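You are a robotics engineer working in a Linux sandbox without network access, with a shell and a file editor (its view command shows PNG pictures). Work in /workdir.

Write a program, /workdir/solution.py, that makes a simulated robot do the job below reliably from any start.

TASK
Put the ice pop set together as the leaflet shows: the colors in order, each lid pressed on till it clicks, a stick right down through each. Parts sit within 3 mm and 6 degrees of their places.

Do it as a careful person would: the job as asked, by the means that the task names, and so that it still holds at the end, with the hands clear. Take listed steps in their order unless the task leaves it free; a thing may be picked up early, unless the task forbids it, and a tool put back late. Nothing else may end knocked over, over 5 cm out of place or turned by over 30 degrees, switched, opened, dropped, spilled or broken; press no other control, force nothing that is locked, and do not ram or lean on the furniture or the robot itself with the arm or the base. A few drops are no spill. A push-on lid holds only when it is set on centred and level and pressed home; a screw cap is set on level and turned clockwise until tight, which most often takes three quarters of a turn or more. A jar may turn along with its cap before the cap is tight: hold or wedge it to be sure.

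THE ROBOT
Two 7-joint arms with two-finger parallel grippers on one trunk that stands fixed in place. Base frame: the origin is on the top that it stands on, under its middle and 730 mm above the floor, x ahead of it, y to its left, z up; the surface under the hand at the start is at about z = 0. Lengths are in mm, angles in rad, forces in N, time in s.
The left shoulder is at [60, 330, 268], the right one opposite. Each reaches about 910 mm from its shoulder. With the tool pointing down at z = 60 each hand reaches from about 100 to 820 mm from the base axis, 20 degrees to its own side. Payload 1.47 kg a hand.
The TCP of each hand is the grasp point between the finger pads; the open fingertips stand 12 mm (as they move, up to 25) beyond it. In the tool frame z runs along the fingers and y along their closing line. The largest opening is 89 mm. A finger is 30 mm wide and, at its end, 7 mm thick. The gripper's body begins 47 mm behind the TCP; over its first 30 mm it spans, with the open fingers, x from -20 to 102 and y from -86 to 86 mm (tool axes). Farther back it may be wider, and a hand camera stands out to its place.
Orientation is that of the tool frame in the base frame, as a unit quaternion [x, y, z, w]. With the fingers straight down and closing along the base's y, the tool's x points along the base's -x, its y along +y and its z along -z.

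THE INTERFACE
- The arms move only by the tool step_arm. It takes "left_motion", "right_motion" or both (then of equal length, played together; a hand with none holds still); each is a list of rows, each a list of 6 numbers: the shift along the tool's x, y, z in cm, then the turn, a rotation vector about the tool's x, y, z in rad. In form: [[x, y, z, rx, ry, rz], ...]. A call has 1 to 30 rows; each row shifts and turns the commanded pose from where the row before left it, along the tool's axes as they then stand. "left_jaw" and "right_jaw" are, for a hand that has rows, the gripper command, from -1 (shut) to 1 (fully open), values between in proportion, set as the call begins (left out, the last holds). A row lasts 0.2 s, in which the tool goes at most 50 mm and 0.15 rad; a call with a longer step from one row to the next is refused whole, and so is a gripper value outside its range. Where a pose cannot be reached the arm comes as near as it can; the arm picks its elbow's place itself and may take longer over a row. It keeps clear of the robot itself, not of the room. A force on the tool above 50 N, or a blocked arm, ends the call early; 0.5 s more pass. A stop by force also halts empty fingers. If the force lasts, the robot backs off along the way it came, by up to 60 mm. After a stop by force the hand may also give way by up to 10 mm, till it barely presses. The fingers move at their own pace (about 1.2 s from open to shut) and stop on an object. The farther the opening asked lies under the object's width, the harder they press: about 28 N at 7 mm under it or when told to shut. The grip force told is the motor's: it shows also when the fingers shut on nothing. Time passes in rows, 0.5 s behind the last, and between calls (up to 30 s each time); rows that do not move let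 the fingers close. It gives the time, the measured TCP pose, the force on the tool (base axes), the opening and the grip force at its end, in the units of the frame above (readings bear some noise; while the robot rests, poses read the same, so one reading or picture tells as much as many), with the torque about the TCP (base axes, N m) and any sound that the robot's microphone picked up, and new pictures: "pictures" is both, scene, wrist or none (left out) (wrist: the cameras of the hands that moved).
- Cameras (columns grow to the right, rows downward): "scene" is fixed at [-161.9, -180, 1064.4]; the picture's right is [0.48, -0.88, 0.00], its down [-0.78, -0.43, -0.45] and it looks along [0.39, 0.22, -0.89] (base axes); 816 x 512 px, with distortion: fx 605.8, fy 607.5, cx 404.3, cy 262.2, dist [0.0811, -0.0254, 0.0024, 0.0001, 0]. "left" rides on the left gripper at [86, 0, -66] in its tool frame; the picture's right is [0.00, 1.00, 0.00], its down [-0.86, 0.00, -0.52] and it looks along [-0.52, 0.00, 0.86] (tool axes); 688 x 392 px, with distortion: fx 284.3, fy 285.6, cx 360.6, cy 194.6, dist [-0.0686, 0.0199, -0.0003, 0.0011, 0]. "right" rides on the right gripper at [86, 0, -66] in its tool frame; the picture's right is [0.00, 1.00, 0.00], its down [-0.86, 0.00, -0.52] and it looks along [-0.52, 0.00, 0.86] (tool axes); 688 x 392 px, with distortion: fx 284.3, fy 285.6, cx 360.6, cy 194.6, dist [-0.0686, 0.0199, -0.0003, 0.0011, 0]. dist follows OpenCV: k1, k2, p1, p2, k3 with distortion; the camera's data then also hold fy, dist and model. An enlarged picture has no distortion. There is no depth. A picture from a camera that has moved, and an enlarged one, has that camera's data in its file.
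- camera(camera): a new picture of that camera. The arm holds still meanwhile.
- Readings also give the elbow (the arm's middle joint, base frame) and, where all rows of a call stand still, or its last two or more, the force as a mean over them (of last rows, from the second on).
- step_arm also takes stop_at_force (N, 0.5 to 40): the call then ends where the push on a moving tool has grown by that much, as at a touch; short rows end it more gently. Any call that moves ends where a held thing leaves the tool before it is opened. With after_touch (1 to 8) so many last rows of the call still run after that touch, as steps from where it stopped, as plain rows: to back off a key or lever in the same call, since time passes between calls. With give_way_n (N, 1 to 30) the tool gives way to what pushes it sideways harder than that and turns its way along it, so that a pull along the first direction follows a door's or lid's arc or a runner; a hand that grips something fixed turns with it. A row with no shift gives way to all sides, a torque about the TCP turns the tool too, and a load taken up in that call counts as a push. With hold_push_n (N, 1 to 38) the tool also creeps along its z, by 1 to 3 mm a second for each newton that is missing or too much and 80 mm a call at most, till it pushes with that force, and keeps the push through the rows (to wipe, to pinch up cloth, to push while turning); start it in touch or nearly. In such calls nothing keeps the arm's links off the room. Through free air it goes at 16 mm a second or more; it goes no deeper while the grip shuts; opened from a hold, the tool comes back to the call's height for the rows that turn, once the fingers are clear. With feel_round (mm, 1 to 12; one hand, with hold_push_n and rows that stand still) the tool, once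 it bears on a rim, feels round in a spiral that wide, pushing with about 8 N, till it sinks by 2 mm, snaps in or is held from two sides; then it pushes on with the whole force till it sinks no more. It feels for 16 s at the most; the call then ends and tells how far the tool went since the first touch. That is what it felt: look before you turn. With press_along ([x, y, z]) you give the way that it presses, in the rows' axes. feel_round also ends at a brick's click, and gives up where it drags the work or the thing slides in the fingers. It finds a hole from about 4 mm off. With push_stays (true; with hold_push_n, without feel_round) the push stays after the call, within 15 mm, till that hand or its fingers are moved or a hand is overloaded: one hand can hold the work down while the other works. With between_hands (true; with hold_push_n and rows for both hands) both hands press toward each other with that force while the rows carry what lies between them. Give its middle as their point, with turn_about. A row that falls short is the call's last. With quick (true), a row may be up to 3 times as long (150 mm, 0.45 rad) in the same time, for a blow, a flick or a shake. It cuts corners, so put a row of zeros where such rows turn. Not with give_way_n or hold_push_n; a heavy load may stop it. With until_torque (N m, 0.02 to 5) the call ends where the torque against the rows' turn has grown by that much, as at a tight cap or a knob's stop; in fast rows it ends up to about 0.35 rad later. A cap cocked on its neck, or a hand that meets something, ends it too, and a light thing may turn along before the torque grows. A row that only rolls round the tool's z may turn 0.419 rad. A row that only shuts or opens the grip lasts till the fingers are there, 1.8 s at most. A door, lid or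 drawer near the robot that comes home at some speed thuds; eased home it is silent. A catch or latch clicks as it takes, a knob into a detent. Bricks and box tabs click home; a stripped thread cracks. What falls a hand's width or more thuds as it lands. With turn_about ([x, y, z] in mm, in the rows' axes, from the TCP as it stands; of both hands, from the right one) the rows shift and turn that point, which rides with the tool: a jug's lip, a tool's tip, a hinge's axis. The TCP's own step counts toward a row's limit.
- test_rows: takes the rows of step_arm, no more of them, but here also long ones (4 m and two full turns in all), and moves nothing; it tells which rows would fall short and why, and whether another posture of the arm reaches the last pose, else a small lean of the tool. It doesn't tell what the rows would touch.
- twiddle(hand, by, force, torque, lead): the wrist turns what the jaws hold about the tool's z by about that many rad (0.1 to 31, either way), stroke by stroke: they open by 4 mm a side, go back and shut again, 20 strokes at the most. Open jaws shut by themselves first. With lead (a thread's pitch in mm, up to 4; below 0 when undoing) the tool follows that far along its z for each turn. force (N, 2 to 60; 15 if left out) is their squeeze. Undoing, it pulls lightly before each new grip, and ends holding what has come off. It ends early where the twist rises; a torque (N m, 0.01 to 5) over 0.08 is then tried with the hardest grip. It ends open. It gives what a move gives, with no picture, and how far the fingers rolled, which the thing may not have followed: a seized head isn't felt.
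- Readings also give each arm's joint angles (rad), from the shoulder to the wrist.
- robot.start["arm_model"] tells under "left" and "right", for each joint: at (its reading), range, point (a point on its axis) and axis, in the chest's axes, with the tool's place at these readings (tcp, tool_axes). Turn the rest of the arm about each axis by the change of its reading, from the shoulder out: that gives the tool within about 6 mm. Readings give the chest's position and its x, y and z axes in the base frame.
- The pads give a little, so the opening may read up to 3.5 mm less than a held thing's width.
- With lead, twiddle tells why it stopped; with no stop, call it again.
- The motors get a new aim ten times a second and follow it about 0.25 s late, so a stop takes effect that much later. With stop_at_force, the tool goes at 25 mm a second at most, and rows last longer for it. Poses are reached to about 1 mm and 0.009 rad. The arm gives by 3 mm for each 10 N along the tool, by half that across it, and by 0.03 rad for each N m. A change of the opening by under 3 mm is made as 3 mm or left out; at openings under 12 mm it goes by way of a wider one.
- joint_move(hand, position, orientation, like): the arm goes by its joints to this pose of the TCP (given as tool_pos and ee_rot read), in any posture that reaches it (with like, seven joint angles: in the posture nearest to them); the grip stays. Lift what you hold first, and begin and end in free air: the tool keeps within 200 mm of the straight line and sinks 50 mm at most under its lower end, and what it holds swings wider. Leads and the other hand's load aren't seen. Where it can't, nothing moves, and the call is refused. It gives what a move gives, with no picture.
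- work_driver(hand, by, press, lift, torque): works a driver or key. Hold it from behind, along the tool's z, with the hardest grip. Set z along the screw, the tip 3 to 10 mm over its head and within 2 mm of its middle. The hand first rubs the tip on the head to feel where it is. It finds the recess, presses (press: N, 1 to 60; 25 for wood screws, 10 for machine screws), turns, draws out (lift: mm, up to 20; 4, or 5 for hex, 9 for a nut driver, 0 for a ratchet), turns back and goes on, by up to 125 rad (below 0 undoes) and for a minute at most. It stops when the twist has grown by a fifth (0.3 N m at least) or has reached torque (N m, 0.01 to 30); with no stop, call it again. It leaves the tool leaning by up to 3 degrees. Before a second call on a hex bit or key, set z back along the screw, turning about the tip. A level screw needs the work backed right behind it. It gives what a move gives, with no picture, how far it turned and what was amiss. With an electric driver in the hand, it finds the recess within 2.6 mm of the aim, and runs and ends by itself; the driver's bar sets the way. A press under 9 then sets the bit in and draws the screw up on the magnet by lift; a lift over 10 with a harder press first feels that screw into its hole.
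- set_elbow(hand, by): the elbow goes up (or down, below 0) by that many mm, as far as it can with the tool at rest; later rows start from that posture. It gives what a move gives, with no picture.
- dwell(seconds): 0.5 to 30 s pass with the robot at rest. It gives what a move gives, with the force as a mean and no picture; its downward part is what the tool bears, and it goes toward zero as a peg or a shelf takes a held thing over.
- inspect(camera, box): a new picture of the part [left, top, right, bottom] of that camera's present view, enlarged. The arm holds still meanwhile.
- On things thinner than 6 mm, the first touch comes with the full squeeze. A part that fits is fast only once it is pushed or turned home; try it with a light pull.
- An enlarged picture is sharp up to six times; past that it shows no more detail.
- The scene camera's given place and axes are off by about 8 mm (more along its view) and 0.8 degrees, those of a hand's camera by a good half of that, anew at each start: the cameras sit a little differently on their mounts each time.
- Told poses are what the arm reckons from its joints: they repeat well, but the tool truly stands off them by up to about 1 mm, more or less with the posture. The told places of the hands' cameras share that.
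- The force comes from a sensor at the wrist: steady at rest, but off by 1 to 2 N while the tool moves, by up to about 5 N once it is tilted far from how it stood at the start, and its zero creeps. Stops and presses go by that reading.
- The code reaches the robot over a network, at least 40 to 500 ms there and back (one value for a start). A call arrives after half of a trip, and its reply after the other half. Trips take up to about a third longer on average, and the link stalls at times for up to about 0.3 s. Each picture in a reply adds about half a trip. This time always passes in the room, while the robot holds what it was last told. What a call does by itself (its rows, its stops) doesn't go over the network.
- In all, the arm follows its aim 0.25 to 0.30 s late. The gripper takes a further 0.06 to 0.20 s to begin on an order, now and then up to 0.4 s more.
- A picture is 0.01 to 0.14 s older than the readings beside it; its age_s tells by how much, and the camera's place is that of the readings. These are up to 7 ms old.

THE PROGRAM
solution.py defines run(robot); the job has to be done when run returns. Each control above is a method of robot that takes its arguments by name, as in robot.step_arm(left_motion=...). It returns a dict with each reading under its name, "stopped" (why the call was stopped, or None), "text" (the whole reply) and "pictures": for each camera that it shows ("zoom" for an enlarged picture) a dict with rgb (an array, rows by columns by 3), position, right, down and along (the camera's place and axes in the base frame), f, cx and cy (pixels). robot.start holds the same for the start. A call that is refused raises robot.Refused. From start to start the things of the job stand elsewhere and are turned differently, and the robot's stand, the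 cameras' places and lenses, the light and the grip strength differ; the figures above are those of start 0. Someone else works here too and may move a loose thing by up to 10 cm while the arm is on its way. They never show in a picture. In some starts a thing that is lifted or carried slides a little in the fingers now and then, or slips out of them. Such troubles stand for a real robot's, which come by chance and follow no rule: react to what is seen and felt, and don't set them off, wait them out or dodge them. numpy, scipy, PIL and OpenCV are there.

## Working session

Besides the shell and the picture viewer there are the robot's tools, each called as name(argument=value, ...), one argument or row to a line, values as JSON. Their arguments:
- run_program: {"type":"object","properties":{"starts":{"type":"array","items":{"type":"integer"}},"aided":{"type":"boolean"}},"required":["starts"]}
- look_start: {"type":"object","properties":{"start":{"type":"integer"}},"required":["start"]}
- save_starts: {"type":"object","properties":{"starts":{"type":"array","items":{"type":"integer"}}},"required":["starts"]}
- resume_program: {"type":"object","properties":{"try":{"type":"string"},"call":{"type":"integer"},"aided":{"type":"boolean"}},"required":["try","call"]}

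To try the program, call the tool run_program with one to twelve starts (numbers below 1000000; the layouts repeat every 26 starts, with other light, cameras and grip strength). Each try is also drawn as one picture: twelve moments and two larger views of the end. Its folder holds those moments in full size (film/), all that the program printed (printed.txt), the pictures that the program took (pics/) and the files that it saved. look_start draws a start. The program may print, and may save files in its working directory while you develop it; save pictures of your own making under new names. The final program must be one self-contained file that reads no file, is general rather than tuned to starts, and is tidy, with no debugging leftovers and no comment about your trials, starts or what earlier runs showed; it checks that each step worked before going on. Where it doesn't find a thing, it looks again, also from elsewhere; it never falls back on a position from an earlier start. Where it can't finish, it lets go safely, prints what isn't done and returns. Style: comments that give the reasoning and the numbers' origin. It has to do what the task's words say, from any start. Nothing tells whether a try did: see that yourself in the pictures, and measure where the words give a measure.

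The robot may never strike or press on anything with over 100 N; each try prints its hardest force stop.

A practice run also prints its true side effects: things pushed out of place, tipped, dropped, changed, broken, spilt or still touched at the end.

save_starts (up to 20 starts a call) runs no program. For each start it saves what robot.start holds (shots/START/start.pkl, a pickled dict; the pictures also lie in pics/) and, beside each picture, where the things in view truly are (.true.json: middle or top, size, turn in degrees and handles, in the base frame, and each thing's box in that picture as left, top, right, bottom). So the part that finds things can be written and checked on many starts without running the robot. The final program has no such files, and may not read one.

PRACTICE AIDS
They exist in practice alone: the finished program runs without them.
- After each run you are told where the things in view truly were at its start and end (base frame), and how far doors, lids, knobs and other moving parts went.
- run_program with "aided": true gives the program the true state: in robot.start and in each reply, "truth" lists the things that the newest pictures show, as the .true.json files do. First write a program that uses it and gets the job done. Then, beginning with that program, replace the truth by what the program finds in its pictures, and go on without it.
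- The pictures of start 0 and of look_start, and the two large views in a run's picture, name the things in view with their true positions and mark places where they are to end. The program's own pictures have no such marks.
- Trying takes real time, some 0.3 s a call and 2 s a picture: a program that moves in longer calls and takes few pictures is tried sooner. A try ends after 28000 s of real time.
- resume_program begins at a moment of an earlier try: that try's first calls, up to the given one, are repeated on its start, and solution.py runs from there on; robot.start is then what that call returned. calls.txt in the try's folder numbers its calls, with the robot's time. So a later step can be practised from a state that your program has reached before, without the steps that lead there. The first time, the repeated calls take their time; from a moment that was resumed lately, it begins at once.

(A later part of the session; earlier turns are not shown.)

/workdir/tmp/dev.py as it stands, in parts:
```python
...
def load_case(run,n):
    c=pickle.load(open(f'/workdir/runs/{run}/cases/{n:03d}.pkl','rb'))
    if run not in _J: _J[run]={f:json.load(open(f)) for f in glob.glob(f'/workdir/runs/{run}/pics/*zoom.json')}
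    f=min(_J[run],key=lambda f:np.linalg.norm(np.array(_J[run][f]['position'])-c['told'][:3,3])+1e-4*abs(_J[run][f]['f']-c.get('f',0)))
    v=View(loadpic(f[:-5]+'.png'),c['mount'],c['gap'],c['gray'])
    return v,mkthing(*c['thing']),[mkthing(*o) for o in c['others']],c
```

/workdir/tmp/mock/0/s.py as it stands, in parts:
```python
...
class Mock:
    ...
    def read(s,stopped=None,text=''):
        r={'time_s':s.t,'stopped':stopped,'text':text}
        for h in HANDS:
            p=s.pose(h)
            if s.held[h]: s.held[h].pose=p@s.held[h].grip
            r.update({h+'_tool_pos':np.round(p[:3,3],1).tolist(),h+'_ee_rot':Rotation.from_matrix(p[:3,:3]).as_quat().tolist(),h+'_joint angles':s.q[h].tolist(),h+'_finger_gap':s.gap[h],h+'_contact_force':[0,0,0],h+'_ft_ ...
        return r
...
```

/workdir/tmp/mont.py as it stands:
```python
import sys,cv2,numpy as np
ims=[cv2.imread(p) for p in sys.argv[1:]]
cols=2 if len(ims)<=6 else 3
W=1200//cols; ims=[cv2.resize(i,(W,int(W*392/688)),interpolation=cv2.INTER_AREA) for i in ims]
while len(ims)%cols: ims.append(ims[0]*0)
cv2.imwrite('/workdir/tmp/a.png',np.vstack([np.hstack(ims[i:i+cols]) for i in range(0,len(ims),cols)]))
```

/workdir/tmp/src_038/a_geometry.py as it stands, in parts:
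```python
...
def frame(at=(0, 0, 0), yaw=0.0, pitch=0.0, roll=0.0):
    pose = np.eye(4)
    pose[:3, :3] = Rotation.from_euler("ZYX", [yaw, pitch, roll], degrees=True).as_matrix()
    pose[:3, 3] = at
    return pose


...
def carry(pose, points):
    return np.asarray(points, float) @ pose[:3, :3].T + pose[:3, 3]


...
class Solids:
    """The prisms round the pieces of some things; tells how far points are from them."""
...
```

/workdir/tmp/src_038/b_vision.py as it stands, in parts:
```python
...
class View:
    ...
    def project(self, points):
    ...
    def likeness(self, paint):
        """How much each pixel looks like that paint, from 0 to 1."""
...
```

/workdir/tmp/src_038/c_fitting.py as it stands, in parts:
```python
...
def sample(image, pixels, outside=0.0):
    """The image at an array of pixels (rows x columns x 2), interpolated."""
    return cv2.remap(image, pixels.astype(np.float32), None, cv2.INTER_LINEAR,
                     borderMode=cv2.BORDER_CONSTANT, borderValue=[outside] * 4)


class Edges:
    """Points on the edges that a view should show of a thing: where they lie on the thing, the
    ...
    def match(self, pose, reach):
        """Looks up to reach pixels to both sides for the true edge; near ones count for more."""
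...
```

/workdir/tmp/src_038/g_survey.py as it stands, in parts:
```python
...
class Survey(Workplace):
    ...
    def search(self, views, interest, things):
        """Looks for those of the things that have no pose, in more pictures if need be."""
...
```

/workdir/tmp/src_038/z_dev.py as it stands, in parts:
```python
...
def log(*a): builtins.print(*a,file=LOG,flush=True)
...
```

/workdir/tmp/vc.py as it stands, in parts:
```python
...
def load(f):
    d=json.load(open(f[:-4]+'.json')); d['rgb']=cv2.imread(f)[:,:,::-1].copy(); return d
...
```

View /workdir/tmp/a.png

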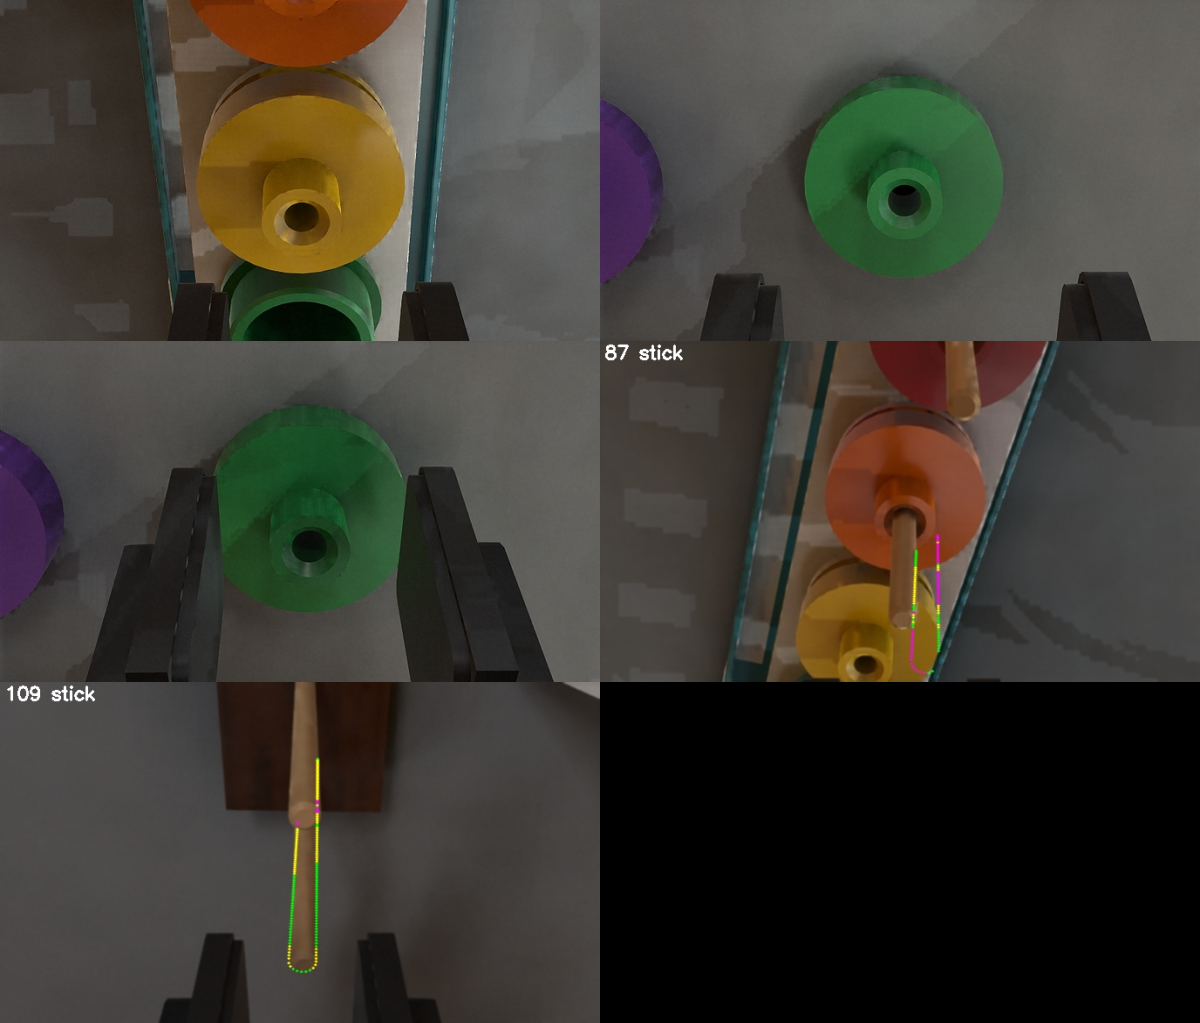

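```bash
cd /workdir && cat src/c_fitting.py; sed -n 1,75p src/b_vision.py; ls runs/040_start37/pics/*.png | sort -t/ -k4 -n | tail -16 | tr '\n' ' '
```

```text
# ---------------------------------------------------------------------------------------------
# Measuring: a part's edges are fitted to those in the pictures
# ---------------------------------------------------------------------------------------------

def sample(image, pixels, outside=0.0):
    """The image at an array of pixels (rows x columns x 2), interpolated."""
    return cv2.remap(image, pixels.astype(np.float32), None, cv2.INTER_LINEAR,
                     borderMode=cv2.BORDER_CONSTANT, borderValue=[outside] * 4)


class Edges:
    """Points on the edges that a view should show of a thing: where they lie on the thing, the
    way inward in the picture and the paint that lies that way."""

    def __init__(self, view, thing, others):
        shape, pose = thing.shape, thing.pose
        eye_level = carry(inverse(pose), view.eye)[2]
        loops = [(paint, loop, False) for paint, loop in shape.marks if loop[0, 2] < eye_level]
        for piece in shape.pieces if shape.silhouette else ():
            pixels = view.project(carry(pose, piece.corners)).astype(np.float32)
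            order = cv2.convexHull(pixels, clockwise=True, returnPoints=False)[:, 0]
            loops.append((thing.paint if shape.silhouette == "own" else "any", piece.corners[order], True))
        covered = view.draw(shape, pose)
        for other in others.things if thing.paint in COLOURS else ():
            if other.paint == thing.paint:      # a lid has no outline against its mold
                covered |= view.silhouette(other)
        itself = Solids([thing])
        self.scale = view.scale_at(thing.middle)
        spacing = max(1.0, 3.0 / self.scale)
        points, normals, paints = [], [], []
        for paint, loop, is_silhouette in loops:
            loop = np.vstack([loop, loop[:1]])
            run = np.r_[0, np.cumsum(np.linalg.norm(np.diff(loop, axis=0), axis=1))]
            stops = np.arange(spacing / 2, run[-1], max(spacing, run[-1] / 300))
            here, ahead = (np.column_stack([np.interp(stops + by, run, c) for c in loop.T])
                           for by in (0, 0.02))
            pixels = view.project(carry(pose, here))
            way = view.project(carry(pose, ahead)) - pixels
            inward = unit(way)[:, ::-1] * (1, -1)
            keep = view.inside(pixels, 6) & (sample(view.clear.astype(np.uint8), pixels[None])[0] > 0)
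            keep &= np.linalg.norm(way, axis=1) > 0.004 * self.scale      # not end on
            if is_silhouette:
                keep &= sample(covered, (pixels - 2.5 * inward)[None])[0] == 0
            elif paint == "any":
                keep &= ~itself.hide(carry(pose, here), view.eye, margin=-0.3)
            points.append(here[keep])
            normals.append(inward[keep])
            paints += [paint] * int(keep.sum())
        points, normals = np.vstack(points), np.vstack(normals)
        keep = ~others.hide(carry(pose, points), view.eye)
        if shape.blind:
            keep &= ~shape.blind(points)
        self.view, self.points, self.normals = view, points[keep], normals[keep]
        self.paints = np.array(paints, dtype=str)[keep]

    def steps(self, pixels, blur, coarse=False):
        """By how much the paint rises inward, at rows of trial pixels for the points."""
        rise = np.zeros(pixels.shape[:2], np.float32)
        for paint in set(self.paints):
            mine = self.paints == paint
            slopes = sample(self.view.slopes(paint, blur, coarse), pixels[:, mine])
            half = slopes.shape[2] // 2
            across = (slopes[..., :half] * self.normals[mine, :1]
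                      + slopes[..., half:] * self.normals[mine, 1:])
            rise[:, mine] = across[..., 0] if half == 1 else np.linalg.norm(across, axis=2)
        return rise

    def match(self, pose, reach):
        """Looks up to reach pixels to both sides for the true edge; near ones count for more."""
        pixels = self.view.project(carry(pose, self.points))
        offsets = np.arange(-reach - 1, reach + 1.01, 0.5)
        rise = self.steps(pixels + offsets[:, None, None] * self.normals, 0.8)
        before, here, after = rise[:-2], rise[1:-1], rise[2:]
        merit = here * ((here >= before) & (here > after)) / (1 + (offsets[1:-1, None] / reach * 2) ** 2)
        pick = merit.argmax(0), np.arange(len(pixels))
        bend = np.minimum(before[pick] - 2 * here[pick] + after[pick], -1e-6)
        found = offsets[1:-1][pick[0]] + 0.25 * (before[pick] - after[pick]) / bend
        self.found = pixels + np.clip(found, -reach - 1, reach + 1)[:, None] * self.normals
        self.weight = smoothstep(here[pick], 0.02, 0.08) * (merit[pick] > 0)

    def misses(self, pose, inset=0.0):
        offsets = self.view.project(carry(pose, self.points)) - self.found
        return (offsets * self.normals).sum(1) + inset * self.scale


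class Doubt:
    """How far a thing may be from its pose: standard deviations along and round the axes of a
    frame. By default that is the thing's own frame."""

    def __init__(self, thing, spread, about=None):
        self.spread = np.maximum(np.array(spread, float), 1e-3)
        self.about = thing.pose if about is None else about
        self.within = inverse(self.about) @ thing.pose

    def pose(self, step):
        return self.about @ screw(step) @ self.within


def importance(slopes):
    """Shares for edge points, from how far each unknown moves each of them across its edge. Half goes
    by leverage: the few points on a stick's tip tell its swing, which all the others do not."""
    leverage = (slopes * np.linalg.solve(slopes.T @ slopes + 0.1 * len(slopes) * np.eye(slopes.shape[1]),
                                         slopes.T).T).sum(1) + 1e-9
    return (1 / len(slopes) + leverage / leverage.sum()) / 2


def snap(edges, doubt):
    """The step within the doubt that lays most edge points on edges: a random search that
    narrows round its best, on ever sharper pictures. It needs no close first guess."""
    random = np.random.default_rng(0)
    best = np.zeros(6)
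    for narrowing in (1.6, 0.45, 0.15):
        def pixels_at(step):
            return edges.view.project(carry(doubt.pose(step), edges.points))
        pixels = pixels_at(best)
        flow = np.array([pixels_at(best + 0.1 * change) - pixels for change in np.diag(doubt.spread)]) * 10
        trials = random.normal(0, narrowing, (900, 6)) * (np.arange(900) > 0)[:, None]
        blur = np.clip(0.2 * narrowing * np.sqrt((flow ** 2).sum((0, 2)).mean()), 1.0, 8.0)
        rise = edges.steps(pixels + np.tensordot(trials, flow, 1), round(blur), coarse=True)
        doubtful = ((best / doubt.spread + trials) ** 2).sum(1)
        merit = np.sqrt(np.maximum(rise, 0)) @ importance((flow * edges.normals).sum(2).T)
        best = best + trials[(merit - 0.002 * doubtful).argmax()] * doubt.spread
    return best


def fit(views, thing, others, spread, about=None, mount=None):
    """Gives the thing's pose and the share of its edge that lies on an edge of the pictures.
    With mount, the camera's mount is fitted as well and comes as a third result."""
    doubt = Doubt(thing, spread, about)
    # The unknowns: the pose; how far bevels and blur set the edges in, which would otherwise pass
    # for distance; and the mount.
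    scale = np.r_[doubt.spread, 0.3, [3.0] * 3, [0.6] * 3][:7 if mount is None else 13]
    state = np.zeros(len(scale))
    groups = []
    for view in views:
        edges = Edges(view, thing, others)
        if len(edges.points) >= 15:
            loose = doubt if mount is None else Doubt(thing, (5, 5, 3, 0.5, 0.5, 1.5))
            step = snap(edges, loose)
            edges = Edges(view, thing.at(loose.pose(step)), others)
            if len(edges.points) >= 15:
                edges.match(loose.pose(step), 4)
                groups.append(edges)
                state[:6] = step if mount is None else 0

    def misses(state):
        if mount is not None:
            for view in views:
                view.remount(mount @ screw(state[7:]))
        pose = doubt.pose(state[:6])
        return np.concatenate([edges.misses(pose, state[6]) for edges in groups])

    def slopes(state):
        moved = np.column_stack([misses(state + 0.01 * change) for change in np.diag(scale)])
        return (moved - misses(state)[:, None]) * 100

    for tolerances in ((6, 3, 1.5), (1.5, 1, 0.8), (0.8, 0.8, 0.8)):
        if groups:
            # Neighbouring points err together, by the pixel and by the model's faults alike.
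            weight = np.concatenate([edges.weight / (2.5 + (0.5 * edges.scale) ** 2) for edges in groups])
            for tolerance in tolerances:
                slope, now = slopes(state), misses(state)
                trust = weight / (1 + (now / tolerance) ** 2)
                state = state - scale * np.linalg.solve(slope.T * trust @ slope + np.eye(len(scale)),
                                                        slope.T * trust @ now + state / scale)
            misses(state)
        pose = doubt.pose(state[:6])
        groups = [edges for edges in (Edges(edges.view, thing.at(pose), others) for edges in groups)
                  if len(edges.points)]
        for edges in groups:
            edges.match(pose, 3)
    found = [edges.weight * (abs(edges.misses(pose, state[6])) < 0.8 + 0.2 * edges.scale) for edges in groups]
    share = np.concatenate(found) @ importance(slopes(state)[:, :6]) if found else 0.0
    return (pose, share) + (() if mount is None else (mount @ screw(state[7:]),))


# ---------------------------------------------------------------------------------------------
# Pictures
# ---------------------------------------------------------------------------------------------

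# Each paint's hue and how far it strays in light and shade, once the table is made gray.
HUES = {"red": (1, 9), "orange": (22, 8), "yellow": (46, 11), "green": (135, 22),
        "purple": (272, 25), "teal": (186, 18), "brown": (18, 14), "wood": (30, 12)}
TOOL_TO_CAMERA = frame((86.5, 0, -67), 0, -31.1) @ frame(yaw=90)   # as the robot tells it


def smoothstep(values, low, high):
    return np.clip((values - low) / (high - low), 0, 1)


class View:
    """A picture with its camera. mount is the camera's true pose in its told one; gray is the
    table's colour, which a wide picture measures for itself."""

    def __init__(self, picture, mount, gap, gray=None, robot=(), arm=None):
        self.arm = arm
        self.robot = list(robot)        # the robot's own links as they stood, which may be in view
        self.told = np.eye(4)
        axes = np.column_stack([picture[name] for name in ("right", "down", "along")])
        self.told[:3, :3] = Rotation.from_matrix(axes).as_matrix()
        self.told[:3, 3] = picture["position"]
        self.focal = np.array([picture["f"], picture.get("fy", picture["f"])])
        self.centre = np.array([picture["cx"], picture["cy"]])
        self.lens = np.array(picture.get("dist", np.zeros(5)), float)
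        self.height, self.width = picture["rgb"].shape[:2]
        self.remount(mount)
        self.mask_fingers(gap)
        rgb = cv2.GaussianBlur(picture["rgb"].astype(np.float32), (0, 0), 0.8)
        self.gray = self._table_colour(rgb) if gray is None else gray
        self.rgb = rgb / self.gray.astype(np.float32)          # the table is now about (1, 1, 1)
        self.hue, self.saturation, self.value = cv2.split(cv2.cvtColor(self.rgb, cv2.COLOR_RGB2HSV))

    def remount(self, mount):
        self.pose = self.told @ mount
        self.eye = self.pose[:3, 3]

    def mask_fingers(self, gap):
        fingers = self.draw(finger_shape(gap), self.told @ inverse(TOOL_TO_CAMERA))
        self.clear = ~cv2.dilate(fingers, np.ones((3, 3)), iterations=int(self.focal[0] / 40)).astype(bool)

    def with_gap(self, gap):
        view = copy.copy(self)
        view.mask_fingers(gap)
        return view

    def from_tool(self, tool):
        """The same camera with the tool elsewhere, to tell what it would see from there."""
        view = copy.copy(self)
        view.told = tool @ TOOL_TO_CAMERA
        view.remount(np.eye(4))
        return view

    def sees(self, points, obstacles, step):
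        pixels = self.project(points)
        seen = sample(self.clear.astype(np.uint8), pixels[None])[0] > 0
        seen[seen] = ~obstacles.hide(points[seen], self.eye, step)
        return seen

    def _table_colour(self, rgb):
        """The table is the commonest gray; the paper is twice as light, the fingers are black."""
        pixels = rgb[self.clear][::7]
        top = pixels.max(1)
        grays = pixels[(np.ptp(pixels, axis=1) < 0.26 * top) & (top > 45) & (top < 165)]
        if len(grays) < 100:
            return np.full(3, 100.0)
        level = grays.mean(1)
        return np.median(grays[abs(level / np.percentile(level, 40) - 1) < 0.25], axis=0)

    def project(self, points):
runs/040_start37/pics/1154_zoom.png runs/040_start37/pics/1162_zoom.png runs/040_start37/pics/1166_zoom.png runs/040_start37/pics/1171_zoom.png runs/040_start37/pics/1185_left.png runs/040_start37/pics/1194_right.png runs/040_start37/pics/1197_right.png runs/040_start37/pics/1200_zoom.png runs/040_start37/pics/1203_zoom.png runs/040_start37/pics/1206_zoom.png runs/040_start37/pics/1210_zoom.png runs/040_start37/pics/1215_zoom.png runs/040_start37/pics/1220_zoom.png runs/040_start37/pics/1228_zoom.png runs/040_start37/pics/1231_zoom.png runs/040_start37/pics/1254_zoom.png 
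```

```bash
cd /workdir && python tmp/mont.py runs/040_start37/pics/{1200,1203,1206,1210}_zoom.png; sed -n 75,222p src/b_vision.py | grep -n "def \|\"\"\"" | head -50; grep -n "def likeness" -A32 src/b_vision.py
```

```text
1:    def project(self, points):
11:    def onto(self, pixels, z):
12:        """Where the pixels' rays meet the level z."""
19:    def inside(self, pixels, margin=0):
23:    def scale_at(self, point):
24:        """Pixels to the mm at that point."""
27:    def draw(self, shape, pose, window=None):
28:        """The shape's silhouette as a mask of the picture, or of a (left, top, right, bottom)."""
39:    def _in_front(self, points):
40:        """The pixels of those points that are in front of the camera."""
43:    def silhouette(self, thing):
46:    def window(self, thing, grow=0.0):
47:        """(left, top, right, bottom) round the thing within the picture; None if out of view."""
56:    def _hue_match(self, paint):
62:    def likeness(self, paint):
63:        """How much each pixel looks like that paint, from 0 to 1."""
85:    def slopes(self, paint, blur, coarse):
86:        """The height of steps in that paint, along the columns and along the rows. The likeness
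87:        ignores shading, which suits a coarse search; the plain amount puts edges where they are."""
103:    def table_mask(self, lightest=1.22):
104:        """Large plain gray areas, up to that much lighter than the table mostly is."""
115:def find_table(views):
116:    """The gray table's four edges, from its wooden rim, as (outward normal, distance from the
118:    bit of table in view."""
134:    def edge(angle):
135:        """The count of rim points on the best line with little table beyond it, and its place."""
136:    def likeness(self, paint):
137-        """How much each pixel looks like that paint, from 0 to 1."""
138-        if paint in ("white", "paper"):
139-            # White in shade is no lighter than the table in the light, so compare it with the table
140-            # close by. That includes sunlit patches, except for paper, which would pass for one.
141-            table = (self.table_mask() if paint == "paper" else self.table_mask(lightest=1.7)).astype(np.float32)
142-            nearby = ((cv2.GaussianBlur(table * self.value, (0, 0), 9) + 0.01)
143-                      / (cv2.GaussianBlur(table, (0, 0), 9) + 0.01))
144-            like = smoothstep(self.value / nearby, 1.12, 1.4) * smoothstep(-self.saturation, -0.3, -0.2)
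145-        else:
146-            like = self._hue_match(paint) * smoothstep(self.value, 0.08, 0.16)
147-            if paint == "brown":
148-                like *= smoothstep(self.saturation, 0.2, 0.35) * smoothstep(-self.value, -1.15, -0.85)
149-            elif paint == "wood":       # paler than the orange parts, lighter than the block
150-                like *= (smoothstep(self.saturation, 0.15, 0.25) * smoothstep(-self.saturation, -0.72, -0.58)
151-                         * smoothstep(self.value, 0.8, 1.1))
152-            elif paint in COLOURS[:3]:
153-                like *= smoothstep(self.saturation, 0.35, 0.5)
154-            else:
155-                like *= smoothstep(self.saturation, 0.2, 0.35)
156-        return like.astype(np.float32)
157-
158-    @functools.lru_cache(maxsize=8)
159-    def slopes(self, paint, blur, coarse):
160-        """The height of steps in that paint, along the columns and along the rows. The likeness
161-        ignores shading, which suits a coarse search; the plain amount puts edges where they are."""
162-        if paint == "light":
163-            amount = self.value
164-        elif paint == "any":
165-            red, green, blue = cv2.split(self.rgb)
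166-            level = (red + green + blue) / 3 + 0.2
167-            amount = cv2.merge([0.8 * np.log(level), (red - blue) / level, (green - (red + blue) / 2) / level])
168-        elif paint == "white":
```

View /workdir/tmp/a.png

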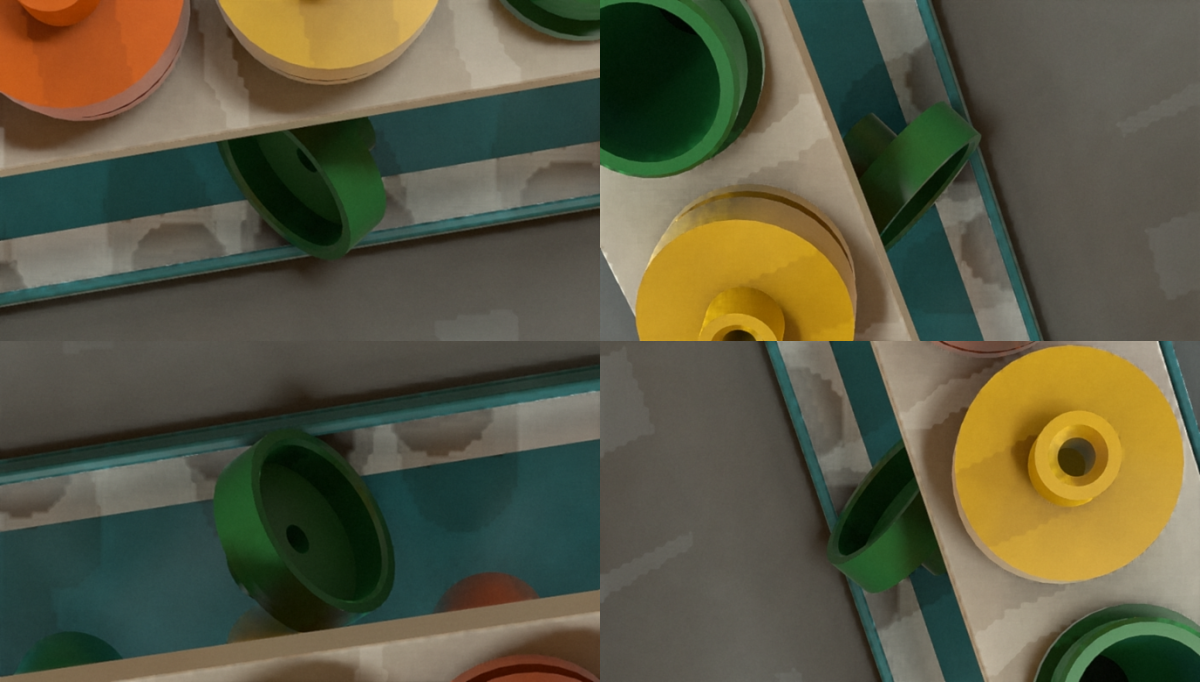

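```bash
cd /workdir && cat > tmp/drops.py <<'E'
import glob,re
for d in sorted(glob.glob('/workdir/runs/0[23]*')):
    try: L=open(d+'/log.txt').read().split('\n')
    except: continue
    if any('INJECT' in l for l in L): continue
    for i,l in enumerate(L):
        if l.startswith('TROUBLE') and 'slipped' in l:
            j=max(k for k in range(i) if L[k].startswith('PLAN'))
            last=[x for x in L[j:i] if re.match(r'   #\d+ t=',x)]
            g=[k for k,x in enumerate(last) if "jaw': -1.0" in x]
            pos=re.search(r'\[(.*?)\]',last[-1]).group(1)
            idn=[x for x in L[i:i+80] if x.startswith('identify')]
            pl=re.findall(r'\[(.*?)\]',L[j])
            print(d[-11:],l[12:24],'calls since grip',len(last)-1-g[-1] if g else '?','at',pos,'| pick',pl[0][:18],'| place',pl[1][:18],'|',idn[0].split('[')[1][:44] if idn else '')
E
python tmp/drops.py | cut -c1-190
```

```text
/027_start4 lace the sti calls since grip 2 at 299.8, 103.8, 284.2 | pick 532.3, -85.3, 139. | place 299.5, 104.0, 158. | 404.5, 113.7, 3.0, 149.8, 90.0, 0.0]
/027_start4 stick slippe calls since grip 2 at 299.8, 103.8, 284.2 | pick 532.3, -85.3, 139. | place 299.5, 104.0, 158. | 404.5, 113.7, 3.0, 149.8, 90.0, 0.0]
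/028_start4 stick slippe calls since grip 2 at 299.7, 103.8, 284.5 | pick 532.3, -85.3, 139. | place 299.5, 104.0, 158. | 457.2, 83.7, 17.2, 161.2, 88.4, 0.0]
/028_start4 stick slippe calls since grip 1 at 446.3, 91.4, 97.5 | pick 442.7, 90.0, 34.3, | place 278.2, 87.9, 133.9 | 461.5, 87.9, 10.2, 162.8, 85.0, 0.0]
030_start13 red mold sli calls since grip 1 at 378.8, 210.7, 158.6 | pick 379.8, 210.2, 91.7 | place 161.0, 79.8, 111.7 | 380.3, 211.2, -0.0, 0.7, 0.0, 0.0]
030_start13 yellow lid s calls since grip 5 at 289.4, -269.6, 59.8 | pick 219.7, -321.5, 41. | place 290.6, -269.0, 41. | 290.3, -267.6, 0.0, 0.1, -0.0, -0.0]
033_start17 rack plate s calls since grip 2 at 367.5, 50.7, 143.8 | pick 464.8, -18.9, 23.1 | place 303.4, -23.6, 95.1 | 368.5, 50.9, 0.0, 94.1, 0.0, 0.0]
034_start17 purple mold  calls since grip 1 at 160.5, 181.0, 165.9 | pick 159.4, 180.3, 94.7 | place 314.5, -128.8, 114 | 162.8, 182.9, -1.5, -5.6, 1.6, 1.0]
035_start17 stand slippe calls since grip 9 at 316.0, -160.3, 154.1 | pick 472.6, 229.7, 66.9 | place 315.3, -160.4, 70. | 315.0, -161.3, 10.9, 94.7, -0.2, -8.8]
036_start12 purple lid s calls since grip 3 at 481.6, -265.9, 177.7 | pick 716.9, -456.2, 37. | place 424.0, -221.5, 128 | 494.4, -267.7, 24.0, 176.7, 0.0, 180.0]
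/037_start0 rack plate s calls since grip 1 at 405.4, -0.3, 112.1 | pick 404.1, 1.1, 23.1,  | place 258.6, 23.1, 95.1, | 404.2, 3.0, 0.0, 83.8, -0.0, -0.0]
/037_start0 green lid sl calls since grip 1 at 249.9, -189.7, 137.3 | pick 248.3, -189.5, 37. | place 266.0, -26.0, 128. | 252.3, -189.3, 0.0, 0.1, -0.0, -0.0]
037_start17 rack plate s calls since grip 2 at 365.1, 53.4, 144.6 | pick 464.5, -18.7, 23.1 | place 302.4, -22.8, 95.1 | 371.7, 75.8, 6.4, 99.3, 0.2, 10.7]
037_start17 orange lid s calls since grip 4 at 324.5, -296.3, 143.5 | pick 152.1, -447.4, 41. | place 320.8, -299.2, 41. | 342.4, -276.9, 0.0, -0.1, -0.0, -0.0]
039_start32 stand slippe calls since grip 2 at 119.5, -131.0, 186.1 | pick 56.6, -140.3, 69.8 | place 331.9, -242.6, 73. | 84.0, -113.2, 11.2, -43.0, 85.6, -180.0]
```

```bash
cd /workdir && cat src/f_robot.py
```

```text
# ---------------------------------------------------------------------------------------------
# The robot in its room: moving and taking pictures
# ---------------------------------------------------------------------------------------------

WIDEST = 88.8           # the opening at a jaw command of 1
LOOKING_GAP = 10.0      # nearly shut fingers hide the least of the picture


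class Arm:
    """One arm, as the latest readings tell it."""

    def __init__(self, hand, start, readings):
        self.hand, self.readings = hand, readings
        self.kinematics = Kinematics(start, hand)
        self.mount = np.eye(4)      # the camera's true pose in its told one
        self.view = None            # its latest wide picture
        self.load = None
        self.parked = False

    @property
    def pose(self):
        pose = frame(self.readings[self.hand + "_tool_pos"])
        pose[:3, :3] = Rotation.from_quat(self.readings[self.hand + "_ee_rot"]).as_matrix()
        return pose

    @property
    def joints(self):
        return np.array(self.readings[self.hand + "_joint angles"], float)

    @property
    def gap(self):
        return self.readings[self.hand + "_finger_gap"]

    @property
    def force(self):
        return np.array(self.readings[self.hand + "_contact_force"], float)


def rows_through(poses, stride, swing=0.1):
    """step_arm's rows along straight lines through the poses, at most stride mm and swing rad a row."""
    rows = []
    for here, there in zip(poses, poses[1:]):
        change = inverse(here) @ there
        turn = Rotation.from_matrix(change[:3, :3]).as_rotvec()
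        count = int(np.ceil(max(distance(here, there) / stride, np.linalg.norm(turn) / swing, 1e-6)))
        for k in range(count):
            shift = Rotation.from_rotvec(turn * k / count).inv().apply(change[:3, 3]) / count
            rows.append([*(shift / 10).tolist(), *(turn / count).tolist()])
    return rows


class Workplace:
    """The robot, and what it knows of the things around it."""

    def __init__(self, robot):
        self.robot = robot
        self.readings = dict(robot.start)
        self.arms = [Arm(hand, robot.start, self.readings) for hand in HANDS]
        self.fixed = MAST + [arm.kinematics.column for arm in self.arms]
        self.things = []
        self.sides = []             # of the table
        self.floor = 0.0            # the hands keep above this level
        self.at_rest = True
        self.clicked = False        # whether a click has been heard since this was last cleared

    def call(self, control, **arguments):
        try:
            self.readings.update(getattr(self.robot, control)(**arguments))
        except self.robot.Refused as refusal:
            raise Refusal(f"{control} was refused: {refusal}") from refusal
        self.at_rest = control == "dwell"
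        self.clicked |= any(sound in self.readings["text"] for sound in ("snap", "click"))
        for arm in self.arms:
            part = arm.load
            if part:
                part.pose = arm.pose @ part.grip
                if arm.gap < 1.5 or "left the tool" in (self.readings["stopped"] or ""):
                    arm.load = None
                    raise Dropped(part, "slipped out of the hand")

    @property
    def walls(self):
        """A wall rises from the table's far edge, and the robot may stand at an angle to it. So
        each edge that faces within 70 degrees of straight ahead is taken for a wall."""
        return [(normal, place) for normal, place, _ in self.sides if normal[0] > 0.34]

    def other(self, arm):
        return self.arms[arm is self.arms[0]]

    def known(self, *but):
        return [thing for thing in self.things if thing.pose is not None and thing not in but]

    def links(self, arm):
        """What this arm's camera may see of the robot."""
        other = self.other(arm)
        return MAST + arm.kinematics.links(arm.joints)[:-3] + other.kinematics.links(other.joints)

    def room(self, arm, gap, but=(), load=(), floor=None):
        """The room for a plan; the other arm will make way, all but its column."""
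        fixed = MAST + [self.other(arm).kinematics.keep_out]
        return Room(arm.kinematics, self.known(arm.load, *but) + fixed, self.walls, gap, load,
                    self.floor if floor is None else floor)

    def reach(self, arm, poses):
        """Joint angles for the poses, and which are reached. A hand swings about 450 mm wide of
        its shoulder, so it cannot get past a wall that is closer than that."""
        kin = arm.kinematics
        joints, reached = kin.solve(poses)
        for normal, place in self.walls:
            if place - kin.shoulder @ normal < 450:
                facing = np.arctan2(normal[1], normal[0]) * np.sign(kin.axes[0, 2])
                reached &= (joints[:, 0] > facing) == (arm.joints[0] + arm.joints[2] > facing)
        return joints, reached

    # Moving ------------------------------------------------------------------------------------

    def glide(self, arm, *poses, stride=35.0, gap=None, pause=0, **options):
        """Short straight moves. They count from the measured pose, so they also take up what the
        arm lags behind its aim."""
        rows = rows_through([arm.pose, *poses], stride) + [[0.0] * 6] * pause
        if gap is not None:
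            options[arm.hand + "_jaw"] = float(np.clip(2 * gap / WIDEST - 1, -1, 1))
        arm.parked = False
        for first in range(0, len(rows), 30):
            self.call("step_arm", **{arm.hand + "_motion": rows[first:first + 30]}, **options)
            if self.readings["stopped"]:
                break
        self.at_rest = pause > 1
        return not self.readings["stopped"]

    def can_glide(self, arm, *poses):
        rows = rows_through([arm.pose, *poses], np.inf, np.inf)
        reply = self.robot.test_rows(**{arm.hand + "_motion": rows[:30]})
        note("test_rows", reply["text"][:150])
        return len(rows) <= 30 and "short: row" not in reply["text"]

    def set_jaws(self, arm, gap):
        parked = arm.parked
        self.glide(arm, gap=gap, pause=1)
        arm.parked = parked

    def travel(self, arm, pose):
        """A long move, by the joints, round everything that is known."""
        kin, other = arm.kinematics, self.other(arm)
        (goal,), (reached,) = kin.solve(pose)
        load = load_balls(arm.load.shape, arm.load.grip) if arm.load else ()
        obstacles = self.known(arm.load) + MAST + other.kinematics.links(other.joints, True)
        room = Room(kin, obstacles, self.walls, arm.gap, load, self.floor)
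        arm.parked = False
        for share, attempt in ((1, 0), (1, 1), (0.5, 0), (0.5, 2), (0.5, 3)) * reached.item():
            way = room.way(arm.joints, goal, share * TRAVEL_MARGIN, attempt)
            if not way:
                continue
            # joint_move keeps near the straight line, so wide swings go in pieces.
            stops = [like for a, b in zip([arm.joints] + way, way)
                     for like in np.linspace(a, b, 2 + int(abs(b - a)[:6].max() / 1.1))[1:]]
            if all(self.turn_joints(arm, *stop) for stop in zip([*kin.forward(stops)[0][:-1], pose], stops)):
                return
        raise Blocked(f"the {arm.hand} arm finds no way to {np.round(pose[:3, 3])}")

    def turn_joints(self, arm, pose, like):
        """Tells whether it got there. Close to the robot itself joint_move refuses; rows may
        still take the same way."""
        try:
            self.call("joint_move", hand=arm.hand, position=pose[:3, 3].tolist(), like=like.tolist(),
                      orientation=Rotation.from_matrix(pose[:3, :3]).as_quat().tolist())
        except Refusal:
            postures = np.linspace(arm.joints, like, 3 + int(abs(like - arm.joints).max() / 0.15))
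            poses = [*arm.kinematics.forward(postures[1:-1])[0], pose]
            if not self.can_glide(arm, *poses):
                return False
            self.glide(arm, *poses, stride=25.0, pause=2)
        if self.readings["stopped"]:
            raise Blocked(f"the {arm.hand} arm was stopped: {self.readings['stopped']}")
        return distance(arm.pose, pose) < 10 and abs(arm.joints - like).max() < 0.7

    def park(self, arm, postures=None):
        """Swings the arm away from the work, and clear of these postures of the other arm."""
        kin, other = arm.kinematics, self.other(arm)
        postures = [other.joints] if postures is None else postures

        def spare(things):
            return Room(other.kinematics, things, [], WIDEST / 2).clearance(postures, True).min()

        if arm.parked and spare(kin.links(arm.joints, True)) > spare([kin.keep_out]) - 5:
            return
        side = np.sign(kin.shoulder[1])
        poses, joints = self.stations(arm, [
            tool_down(carry(frame(kin.shoulder * (1, 1, 0), side * bearing), (radius, 0, z)), side * bearing + 180)
            for bearing in range(-140, 161, 20)
            for radius, z in ((220, 540), (300, 400), (370, 400), (440, 400), (320, 560))])
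        if len(poses):
            places = poses[:, :3, 3]
            # Far from the work and the other arm, but not stretched out over the table's edge.
            costs = (-np.minimum(np.linalg.norm(places[:, :2] - (300, -150 * side), axis=1), 750) / 30
                     + np.linalg.norm(places[:, :2] - kin.shoulder[:2], axis=1) / 50
                     + abs(joints - arm.joints)[:, :4].sum(1)
                     - [spare(kin.links(each, True)) for each in joints])
            for k in costs.argsort()[:3]:
                try:
                    self.travel(arm, poses[k])
                except Blocked:
                    continue
                arm.parked = True
                return
        raise Blocked(f"there is no place to park the {arm.hand} arm")

    def go(self, arm, pose, postures=None):
        """Travels there once the other arm has made way for that, or for these postures."""
        self.park(self.other(arm), arm.kinematics.solve(pose)[0] if postures is None else postures)
        self.travel(arm, pose)

    # Looking -----------------------------------------------------------------------------------

    def settle(self):
        """A picture is older than its camera's told place, so the arm has to be still."""
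        if not self.at_rest:
            self.call("dwell", seconds=0.5)

    def look(self, arm):
        self.settle()
        picture = self.robot.camera(camera=arm.hand)["pictures"][arm.hand]
        arm.view = View(picture, arm.mount, arm.gap, robot=self.links(arm), arm=arm)
        return arm.view

    def zoom(self, arm, points, margin):
        """An enlarged picture of these points and margin mm around them; None if out of view."""
        self.settle()
        wide = arm.view.from_tool(arm.pose)
        wide.remount(arm.mount)
        pixels = wide.project(points)
        border = margin * wide.scale_at(points.mean(0)) + 5
        size = np.array([wide.width, wide.height])
        low, high = np.clip([pixels.min(0) - border, pixels.max(0) + border], 0, size - 1)
        if (high - low < 12).any():
            return None
        # The enlarged picture has the wide one's shape; more than six times shows nothing new.
        half = size * np.clip(((high - low) / size).max(), 1 / 6, 1) / 2
        middle = np.clip((low + high) / 2, half, size - half)
        window = [int(v) for v in (*np.ceil(middle - half), *np.floor(middle + half))]
        picture = self.robot.inspect(camera=arm.hand, box=window)["pictures"]["zoom"]
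        return View(picture, arm.mount, arm.gap, arm.view.gray, self.links(arm), arm)

    def stations(self, arm, poses):
        """Those of the poses that the empty hand can go to with room to spare, and their joints."""
        joints, reached = self.reach(arm, poses)
        if reached.any():
            reached[reached] = self.room(arm, arm.gap).clearance(joints[reached]) > TRAVEL_MARGIN
        return np.array(poses)[reached], joints[reached]
```

```bash
cd /workdir && cat tmp/dev.py; grep -ln "cases" tmp/*.py; cat tmp/ed.py; cat tmp/mc.py; sed -n '/^def find_table/,$p' src/b_vision.py; python - <<'E'
import pickle
S=pickle.load(open('/workdir/runs/040_start36/cp_1020.pkl','rb')); print(S['sides'])
E
```

```text
import json,glob,pickle,time,sys,os
exec(''.join(open(f).read() for f in sorted(glob.glob('/workdir/src/[a-y]_*.py'))))
np.set_printoptions(precision=2,suppress=True,linewidth=170)
def keep(*a): pass
def loadpic(f):
    d=json.load(open(f[:-4]+'.json')); d['rgb']=cv2.imread(f)[:,:,::-1].copy(); return d
def overlay(view,things,others=None,rgb=None,scale=1):
    im=np.clip(view.rgb*view.gray,0,255).astype(np.uint8)[:,:,::-1].copy() if rgb is None else rgb[:,:,::-1].copy()
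    im=cv2.resize(im,None,fx=scale,fy=scale,interpolation=cv2.INTER_CUBIC)
    for t in things:
        e=Edges(view,t,others or Solids([]))
        if not len(e.points): continue
        e.match(t.pose,3); m=e.misses(t.pose); p=view.project(carry(t.pose,e.points))
        for q,w,mm in zip(p,e.weight,m):
            cv2.circle(im,tuple(np.rint(((q+.5)*scale-.5)*16).astype(int)),12,(0,255,0) if w>.5 and abs(mm)<1 else ((0,255,255) if w>.5 else (255,0,255)),-1,cv2.LINE_AA,4)
    return im[::-1,::-1]
def sheet(ims,cols,out='/workdir/tmp/a.png'):
    H=max(i.shape[0] for i in ims); W=max(i.shape[1] for i in ims)
    ims=[np.pad(i,((0,H-i.shape[0]),(0,W-i.shape[1]),(0,0))) for i in ims]
    while len(ims)%cols: ims.append(ims[0]*0)
    cv2.imwrite(out,np.vstack([np.hstack(ims[i:i+cols]) for i in range(0,len(ims),cols)]))
def p6(p): return np.r_[p[:3,3],Rotation.from_matrix(p[:3,:3]).as_euler('ZYX',degrees=True)]
def s6(p): return np.r_[p[:3,3],Rotation.from_matrix(p[:3,:3]).as_rotvec(degrees=True)]
def note(*a): pass
def mkthing(n,p):
    sh={'leaflet':(BOARD,'paper'),'tray':(TRAY,'teal'),'stick block':(BLOCK,'brown'),'rack plate':(PLATE,'white'),'stand':(STAND,'white'),'stick':(STICK,'wood')}.get(n) or ({'mold':MOLD,'lid':LID}[n.split()[1]],n.split()[0])
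    return Thing(n,*sh,pose=p)
_J={}
def load_case(run,n):
    c=pickle.load(open(f'/workdir/runs/{run}/cases/{n:03d}.pkl','rb'))
    if run not in _J: _J[run]={f:json.load(open(f)) for f in glob.glob(f'/workdir/runs/{run}/pics/*zoom.json')}
    f=min(_J[run],key=lambda f:np.linalg.norm(np.array(_J[run][f]['position'])-c['told'][:3,3])+1e-4*abs(_J[run][f]['f']-c.get('f',0)))
    v=View(loadpic(f[:-5]+'.png'),c['mount'],c['gap'],c['gray'])
    return v,mkthing(*c['thing']),[mkthing(*o) for o in c['others']],c
tmp/b_held.py
tmp/b_rest.py
tmp/b_slide.py
tmp/dev.py
tmp/slide.py
def sub(f,a,b):
    f='/workdir/src/'+[x for x in __import__('os').listdir('/workdir/src') if x.startswith(f)][0]
    s=open(f).read(); assert s.count(a)==1,(f,a,s.count(a)); open(f,'w').write(s.replace(a,b))
# Monte Carlo of dropped parts: mc.py KIND N SEED0 [SEED step]
exec(open('/workdir/tmp/simplan.py').read().split("if __name__")[0])
import re
CPS={}
for d in sorted(glob.glob('/workdir/runs/03[0-9]_start*')):
    c=sorted(glob.glob(d+'/cp_*'))
    if c and os.path.exists(d+'/survey.pkl') and 'start21' not in d: CPS[int(re.search(r'start(\d+)',d).group(1))%26]=c[0]
def case(kind,seed):
    R=np.random.default_rng(seed); lay=sorted(CPS)[R.integers(len(CPS))]; w=offline(CPS[lay])
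    w.stands.sort(key=lambda stand: carry(inverse(w.tray.pose), stand.middle)[0])
    shape={'stand':STAND,'mold':MOLD,'lid':LID,'stick':STICK,'plate':PLATE}[kind]
    for step in w.steps():
        k=R.integers(len(step)) if step[0][0].shape is shape else len(step)
        for part,seat in step[:k]: part.pose,part.seated=seat.pose,True
        if k<len(step): part,seat=step[k]; break
    a,b=part.middle,seat.pose[:3,3]; part.base=None
    others=Solids(w.known(part)+w.fixed)
    while True:
        at=(a+(b-a)*R.uniform()**2+R.normal(0,{LID:70,MOLD:60}.get(shape,40),3))*(1,1,0)
        lean=R.choice(*{STAND:([94.4],),MOLD:([82.4]*6+[180,0],),LID:([0,0,140,140,180],),STICK:([90],),PLATE:([0],)}[shape])
        pose=frame(at,R.uniform(0,360))@shape.lying(lean)
        balls=load_balls(shape,pose); pts=carry(pose,shape.corners)
        if not w.overhang(pts).any() and others.distance(np.vstack([pts,np.linspace(pts,pts.mean(0),5).reshape(-1,3)])).min()>1: break
    part.pose=restated(shape,pose); part.former=pose
    return w,part,seat,lay
def attempt(w,part,seat):
    out=[]
    for n in range(8):
        if part.seated: return True,out
        try: p,plan=w.next_move([(part,seat)])
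        except Trouble as e: return False,out
        out.append('%s%s%s%s'%(short(p.name),'<>'[plan.arm.hand=='right'],plan.grip.tilt or '','~'*(not plan.seat.supports)))
        do_move(w,p,plan,False)
    return False,out+['LOOP']
if __name__=='__main__':
  kind=sys.argv[1]; seeds=eval(sys.argv[2]); bad=[]; T=[]
  for seed in seeds:
    w,part,seat,lay=case(kind,seed); m=part.middle; p0=part.pose; t=time.time(); ok,out=attempt(w,part,seat); T.append(time.time()-t)
    if not ok or len(sys.argv)>3:
        part.pose=p0; others=w.known(part)+w.fixed; pts=carry(p0,part.shape.corners); d=[Solids([o]).distance(pts,200).min() for o in others]
        print(kind,seed,'lay',lay,'OK' if ok else 'FAIL',m.round()[:2],'lean %.0f yaw %.0f'%(lean_of(p0),yaw_of(p0)),'near',[(others[k].name,round(d[k])) for k in np.argsort(d)[:2]],'col %.0f'%min(np.linalg.norm((m-a.kinematics.shoulder)[:2]) for a in w.arms),' '.join(out),'%.0fs'%T[-1],flush=True)
    if not ok: bad.append(seed)
  print(kind,'failed',len(bad),'of',len(T),bad,'time mean %.1f max %.0f'%(np.mean(T),max(T)))
def find_table(views):
    """The gray table's four edges, from its wooden rim, as (outward normal, distance from the
    origin, whether it was seen). For an edge out of view, the distance is that of the farthest
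    bit of table in view."""
    tops, rims = [], []
    for view in views:
        table = view.table_mask()
        wood = (abs(wrapped(view.hue - 30)) < 14) & (view.saturation > 0.3) & (view.value > 0.9)
        beside = cv2.dilate(table.astype(np.uint8), np.ones((11, 11))).astype(bool)
        first = wood & ~cv2.erode(wood.astype(np.uint8), np.ones((3, 3))).astype(bool)
        for found, mask, stride in ((tops, table, 23), (rims, first & beside & view.clear, 1)):
            pixels = np.argwhere(mask)[::stride, ::-1]
            if len(pixels):
                points = view.onto(pixels, 0.0)
                found.append(points[np.linalg.norm(points - view.eye, axis=1) < 1100, :2])
    if not tops or not rims:
        return []
    tops, rims = np.vstack(tops), np.vstack(rims)

    def edge(angle):
        """The count of rim points on the best line with little table beyond it, and its place."""
        normal = np.array([np.cos(np.radians(angle)), np.sin(np.radians(angle))])
        most, bound = np.percentile(tops @ normal, [88, 98])
        counts, places = np.histogram(rims @ normal, np.arange(most, bound + 300, 4.0))
        counts = np.convolve(counts, [1, 2, 1], "same")
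        return counts.max(), places[counts.argmax()], normal, bound

    square = max(np.arange(0, 90, 0.5),
                 key=lambda angle: sum(edge(angle + 90 * k)[0] ** 2 for k in range(4)))
    sides = []
    for angle in square + 90 * np.arange(4):
        count, place, normal, bound = edge(angle)
        sides.append((np.r_[normal, 0.0], place if count > 60 else bound, count > 60))
    return sides
[(array([1., 0., 0.]), np.float64(752.0395429316949), np.True_), (array([6.123234e-17, 1.000000e+00, 0.000000e+00]), np.float64(486.4918528996506), np.True_), (array([-1.0000000e+00,  1.2246468e-16,  0.0000000e+00]), np.float64(80.25783990554707), np.True_), (array([-1.8369702e-16, -1.0000000e+00,  0.0000000e+00]), np.float64(766.4006099499965), np.True_)]
```

```bash
cd /workdir && cat > tmp/t_wood.py <<'E'
exec(open('/workdir/tmp/dev.py').read())
import re
good=[]
for run in sys.argv[1:]:
    L=open(f'/workdir/runs/{run}/log.txt').read().split('\n')
    for i,l in enumerate(L):
        m=re.match(r'measure stick share (\S+) pose \[(.*)\] change',l)
        if not m or float(m.group(1))<.35: continue
        n=int(L[i+1].split()[-1]); v,t,others,c=load_case(run,n); p=[float(x) for x in m.group(2).split(',')]
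        t.pose=frame(p[:3],*p[3:]); e=Edges(v,t,Solids(others))
        if not len(e.points): continue
        px=v.project(carry(t.pose,e.points))+2*e.scale*e.normals
        f=sample(v.likeness('wood'),px[None])[0].mean()
        if float(m.group(1))>.85: good.append((round(float(f),2),run[-7:],n))
        else: print(run[-7:],n,m.group(1),'%.2f'%f,end=' | ')
print(); print(len(good),sorted(good)[:25])
E
python tmp/t_wood.py $(ls runs | grep "^03[79]\|^040") 036_start22 036_start25
```

```text
_start0 108 0.55 0.98 | _start0 109 0.52 0.98 | start12 102 0.53 1.00 | start12 103 0.74 0.96 | start12 109 0.80 0.97 | start12 110 0.79 0.97 | start17 161 0.82 0.51 | start22 110 0.54 0.97 | start22 111 0.64 0.95 | start22 116 0.68 0.95 | start22 117 0.67 0.96 | start28 135 0.85 0.89 | start29 87 0.83 0.85 | start29 101 0.78 0.79 | start33 132 0.84 0.77 | start36 154 0.54 0.15 | start36 155 0.36 0.00 | start36 156 0.50 0.12 | start36 158 0.62 0.00 | start36 159 0.53 0.00 | start36 160 0.57 0.00 | start36 161 0.46 0.00 | start36 162 0.63 0.00 | start36 163 0.50 0.00 | start36 164 0.51 0.11 | start36 165 0.62 0.00 | start36 166 0.54 0.00 | start36 167 0.63 0.08 | start36 168 0.42 0.18 | start36 169 0.63 0.00 | start36 170 0.51 0.13 | start36 172 0.48 0.01 | start36 173 0.38 0.00 | start36 174 0.52 0.20 | start36 175 0.46 0.00 | start36 176 0.48 0.03 | start36 177 0.37 0.00 | start36 178 0.42 0.25 | start36 179 0.51 0.00 | start36 184 0.64 0.44 | start36 185 0.55 0.00 | start36 196 0.44 0.97 | start36 197 0.44 0.93 | start36 198 0.54 0.00 | start36 199 0.43 0.87 | start36 200 0.73 0.08 | start36 201 0.44 0.00 | start36 202 0.51 0.03 | start36 203 0.53 0.09 | start36 204 0.52 0.06 | start36 205 0.46 0.05 | start36 206 0.59 0.00 | start36 207 0.54 0.01 | start36 208 0.36 0.02 | start36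 209 0.47 0.04 | start36 210 0.45 0.36 | start36 211 0.53 0.00 | start36 212 0.62 0.07 | start36 213 0.43 0.88 | start36 214 0.52 0.03 | start36 215 0.47 0.03 | start36 216 0.55 0.00 | start36 217 0.52 0.01 | start36 218 0.47 1.00 | start36 219 0.49 0.02 | start36 220 0.64 0.06 | start36 221 0.43 0.88 | start36 222 0.52 0.06 | start36 223 0.47 0.07 | start36 224 0.63 0.03 | start36 225 0.52 0.11 | start36 226 0.37 0.10 | start36 227 0.51 0.11 | start36 228 0.58 0.03 | start36 229 0.54 0.08 | start36 230 0.44 0.06 | start36 231 0.49 0.09 | start36 232 0.62 0.03 | start36 233 0.52 0.09 | start36 234 0.54 0.02 | start36 235 0.47 0.02 | start36 236 0.60 0.06 | start36 237 0.54 0.15 | start36 238 0.35 0.02 | start36 239 0.47 0.04 | start36 240 0.42 0.37 | start36 241 0.51 0.00 | start36 242 0.64 0.09 | start36 243 0.43 0.88 | start40 126 0.61 1.00 | start40 127 0.61 1.00 | start22 87 0.40 0.17 | start25 89 0.70 0.47 | start25 94 0.66 0.49 | 
367 [(0.0, 'start25', 109), (0.01, 'start39', 208), (0.05, 'start25', 108), (0.07, 'start39', 207), (0.09, 'start39', 205), (0.12, 'start39', 198), (0.12, 'start39', 199), (0.16, 'start39', 181), (0.17, 'start25', 112), (0.24, 'start17', 167), (0.3, 'start25', 107), (0.3, 'start39', 200), (0.31, 'start25', 96), (0.31, 'start25', 111), (0.32, 'start25', 101), (0.34, 'start25', 92), (0.34, 'start25', 102), (0.34, 'start39', 187), (0.35, 'start17', 166), (0.39, 'start17', 151), (0.39, 'start39', 192), (0.44, 'start17', 156), (0.45, 'start22', 127), (0.45, 'start39', 206), (0.46, 'start25', 104)]
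```

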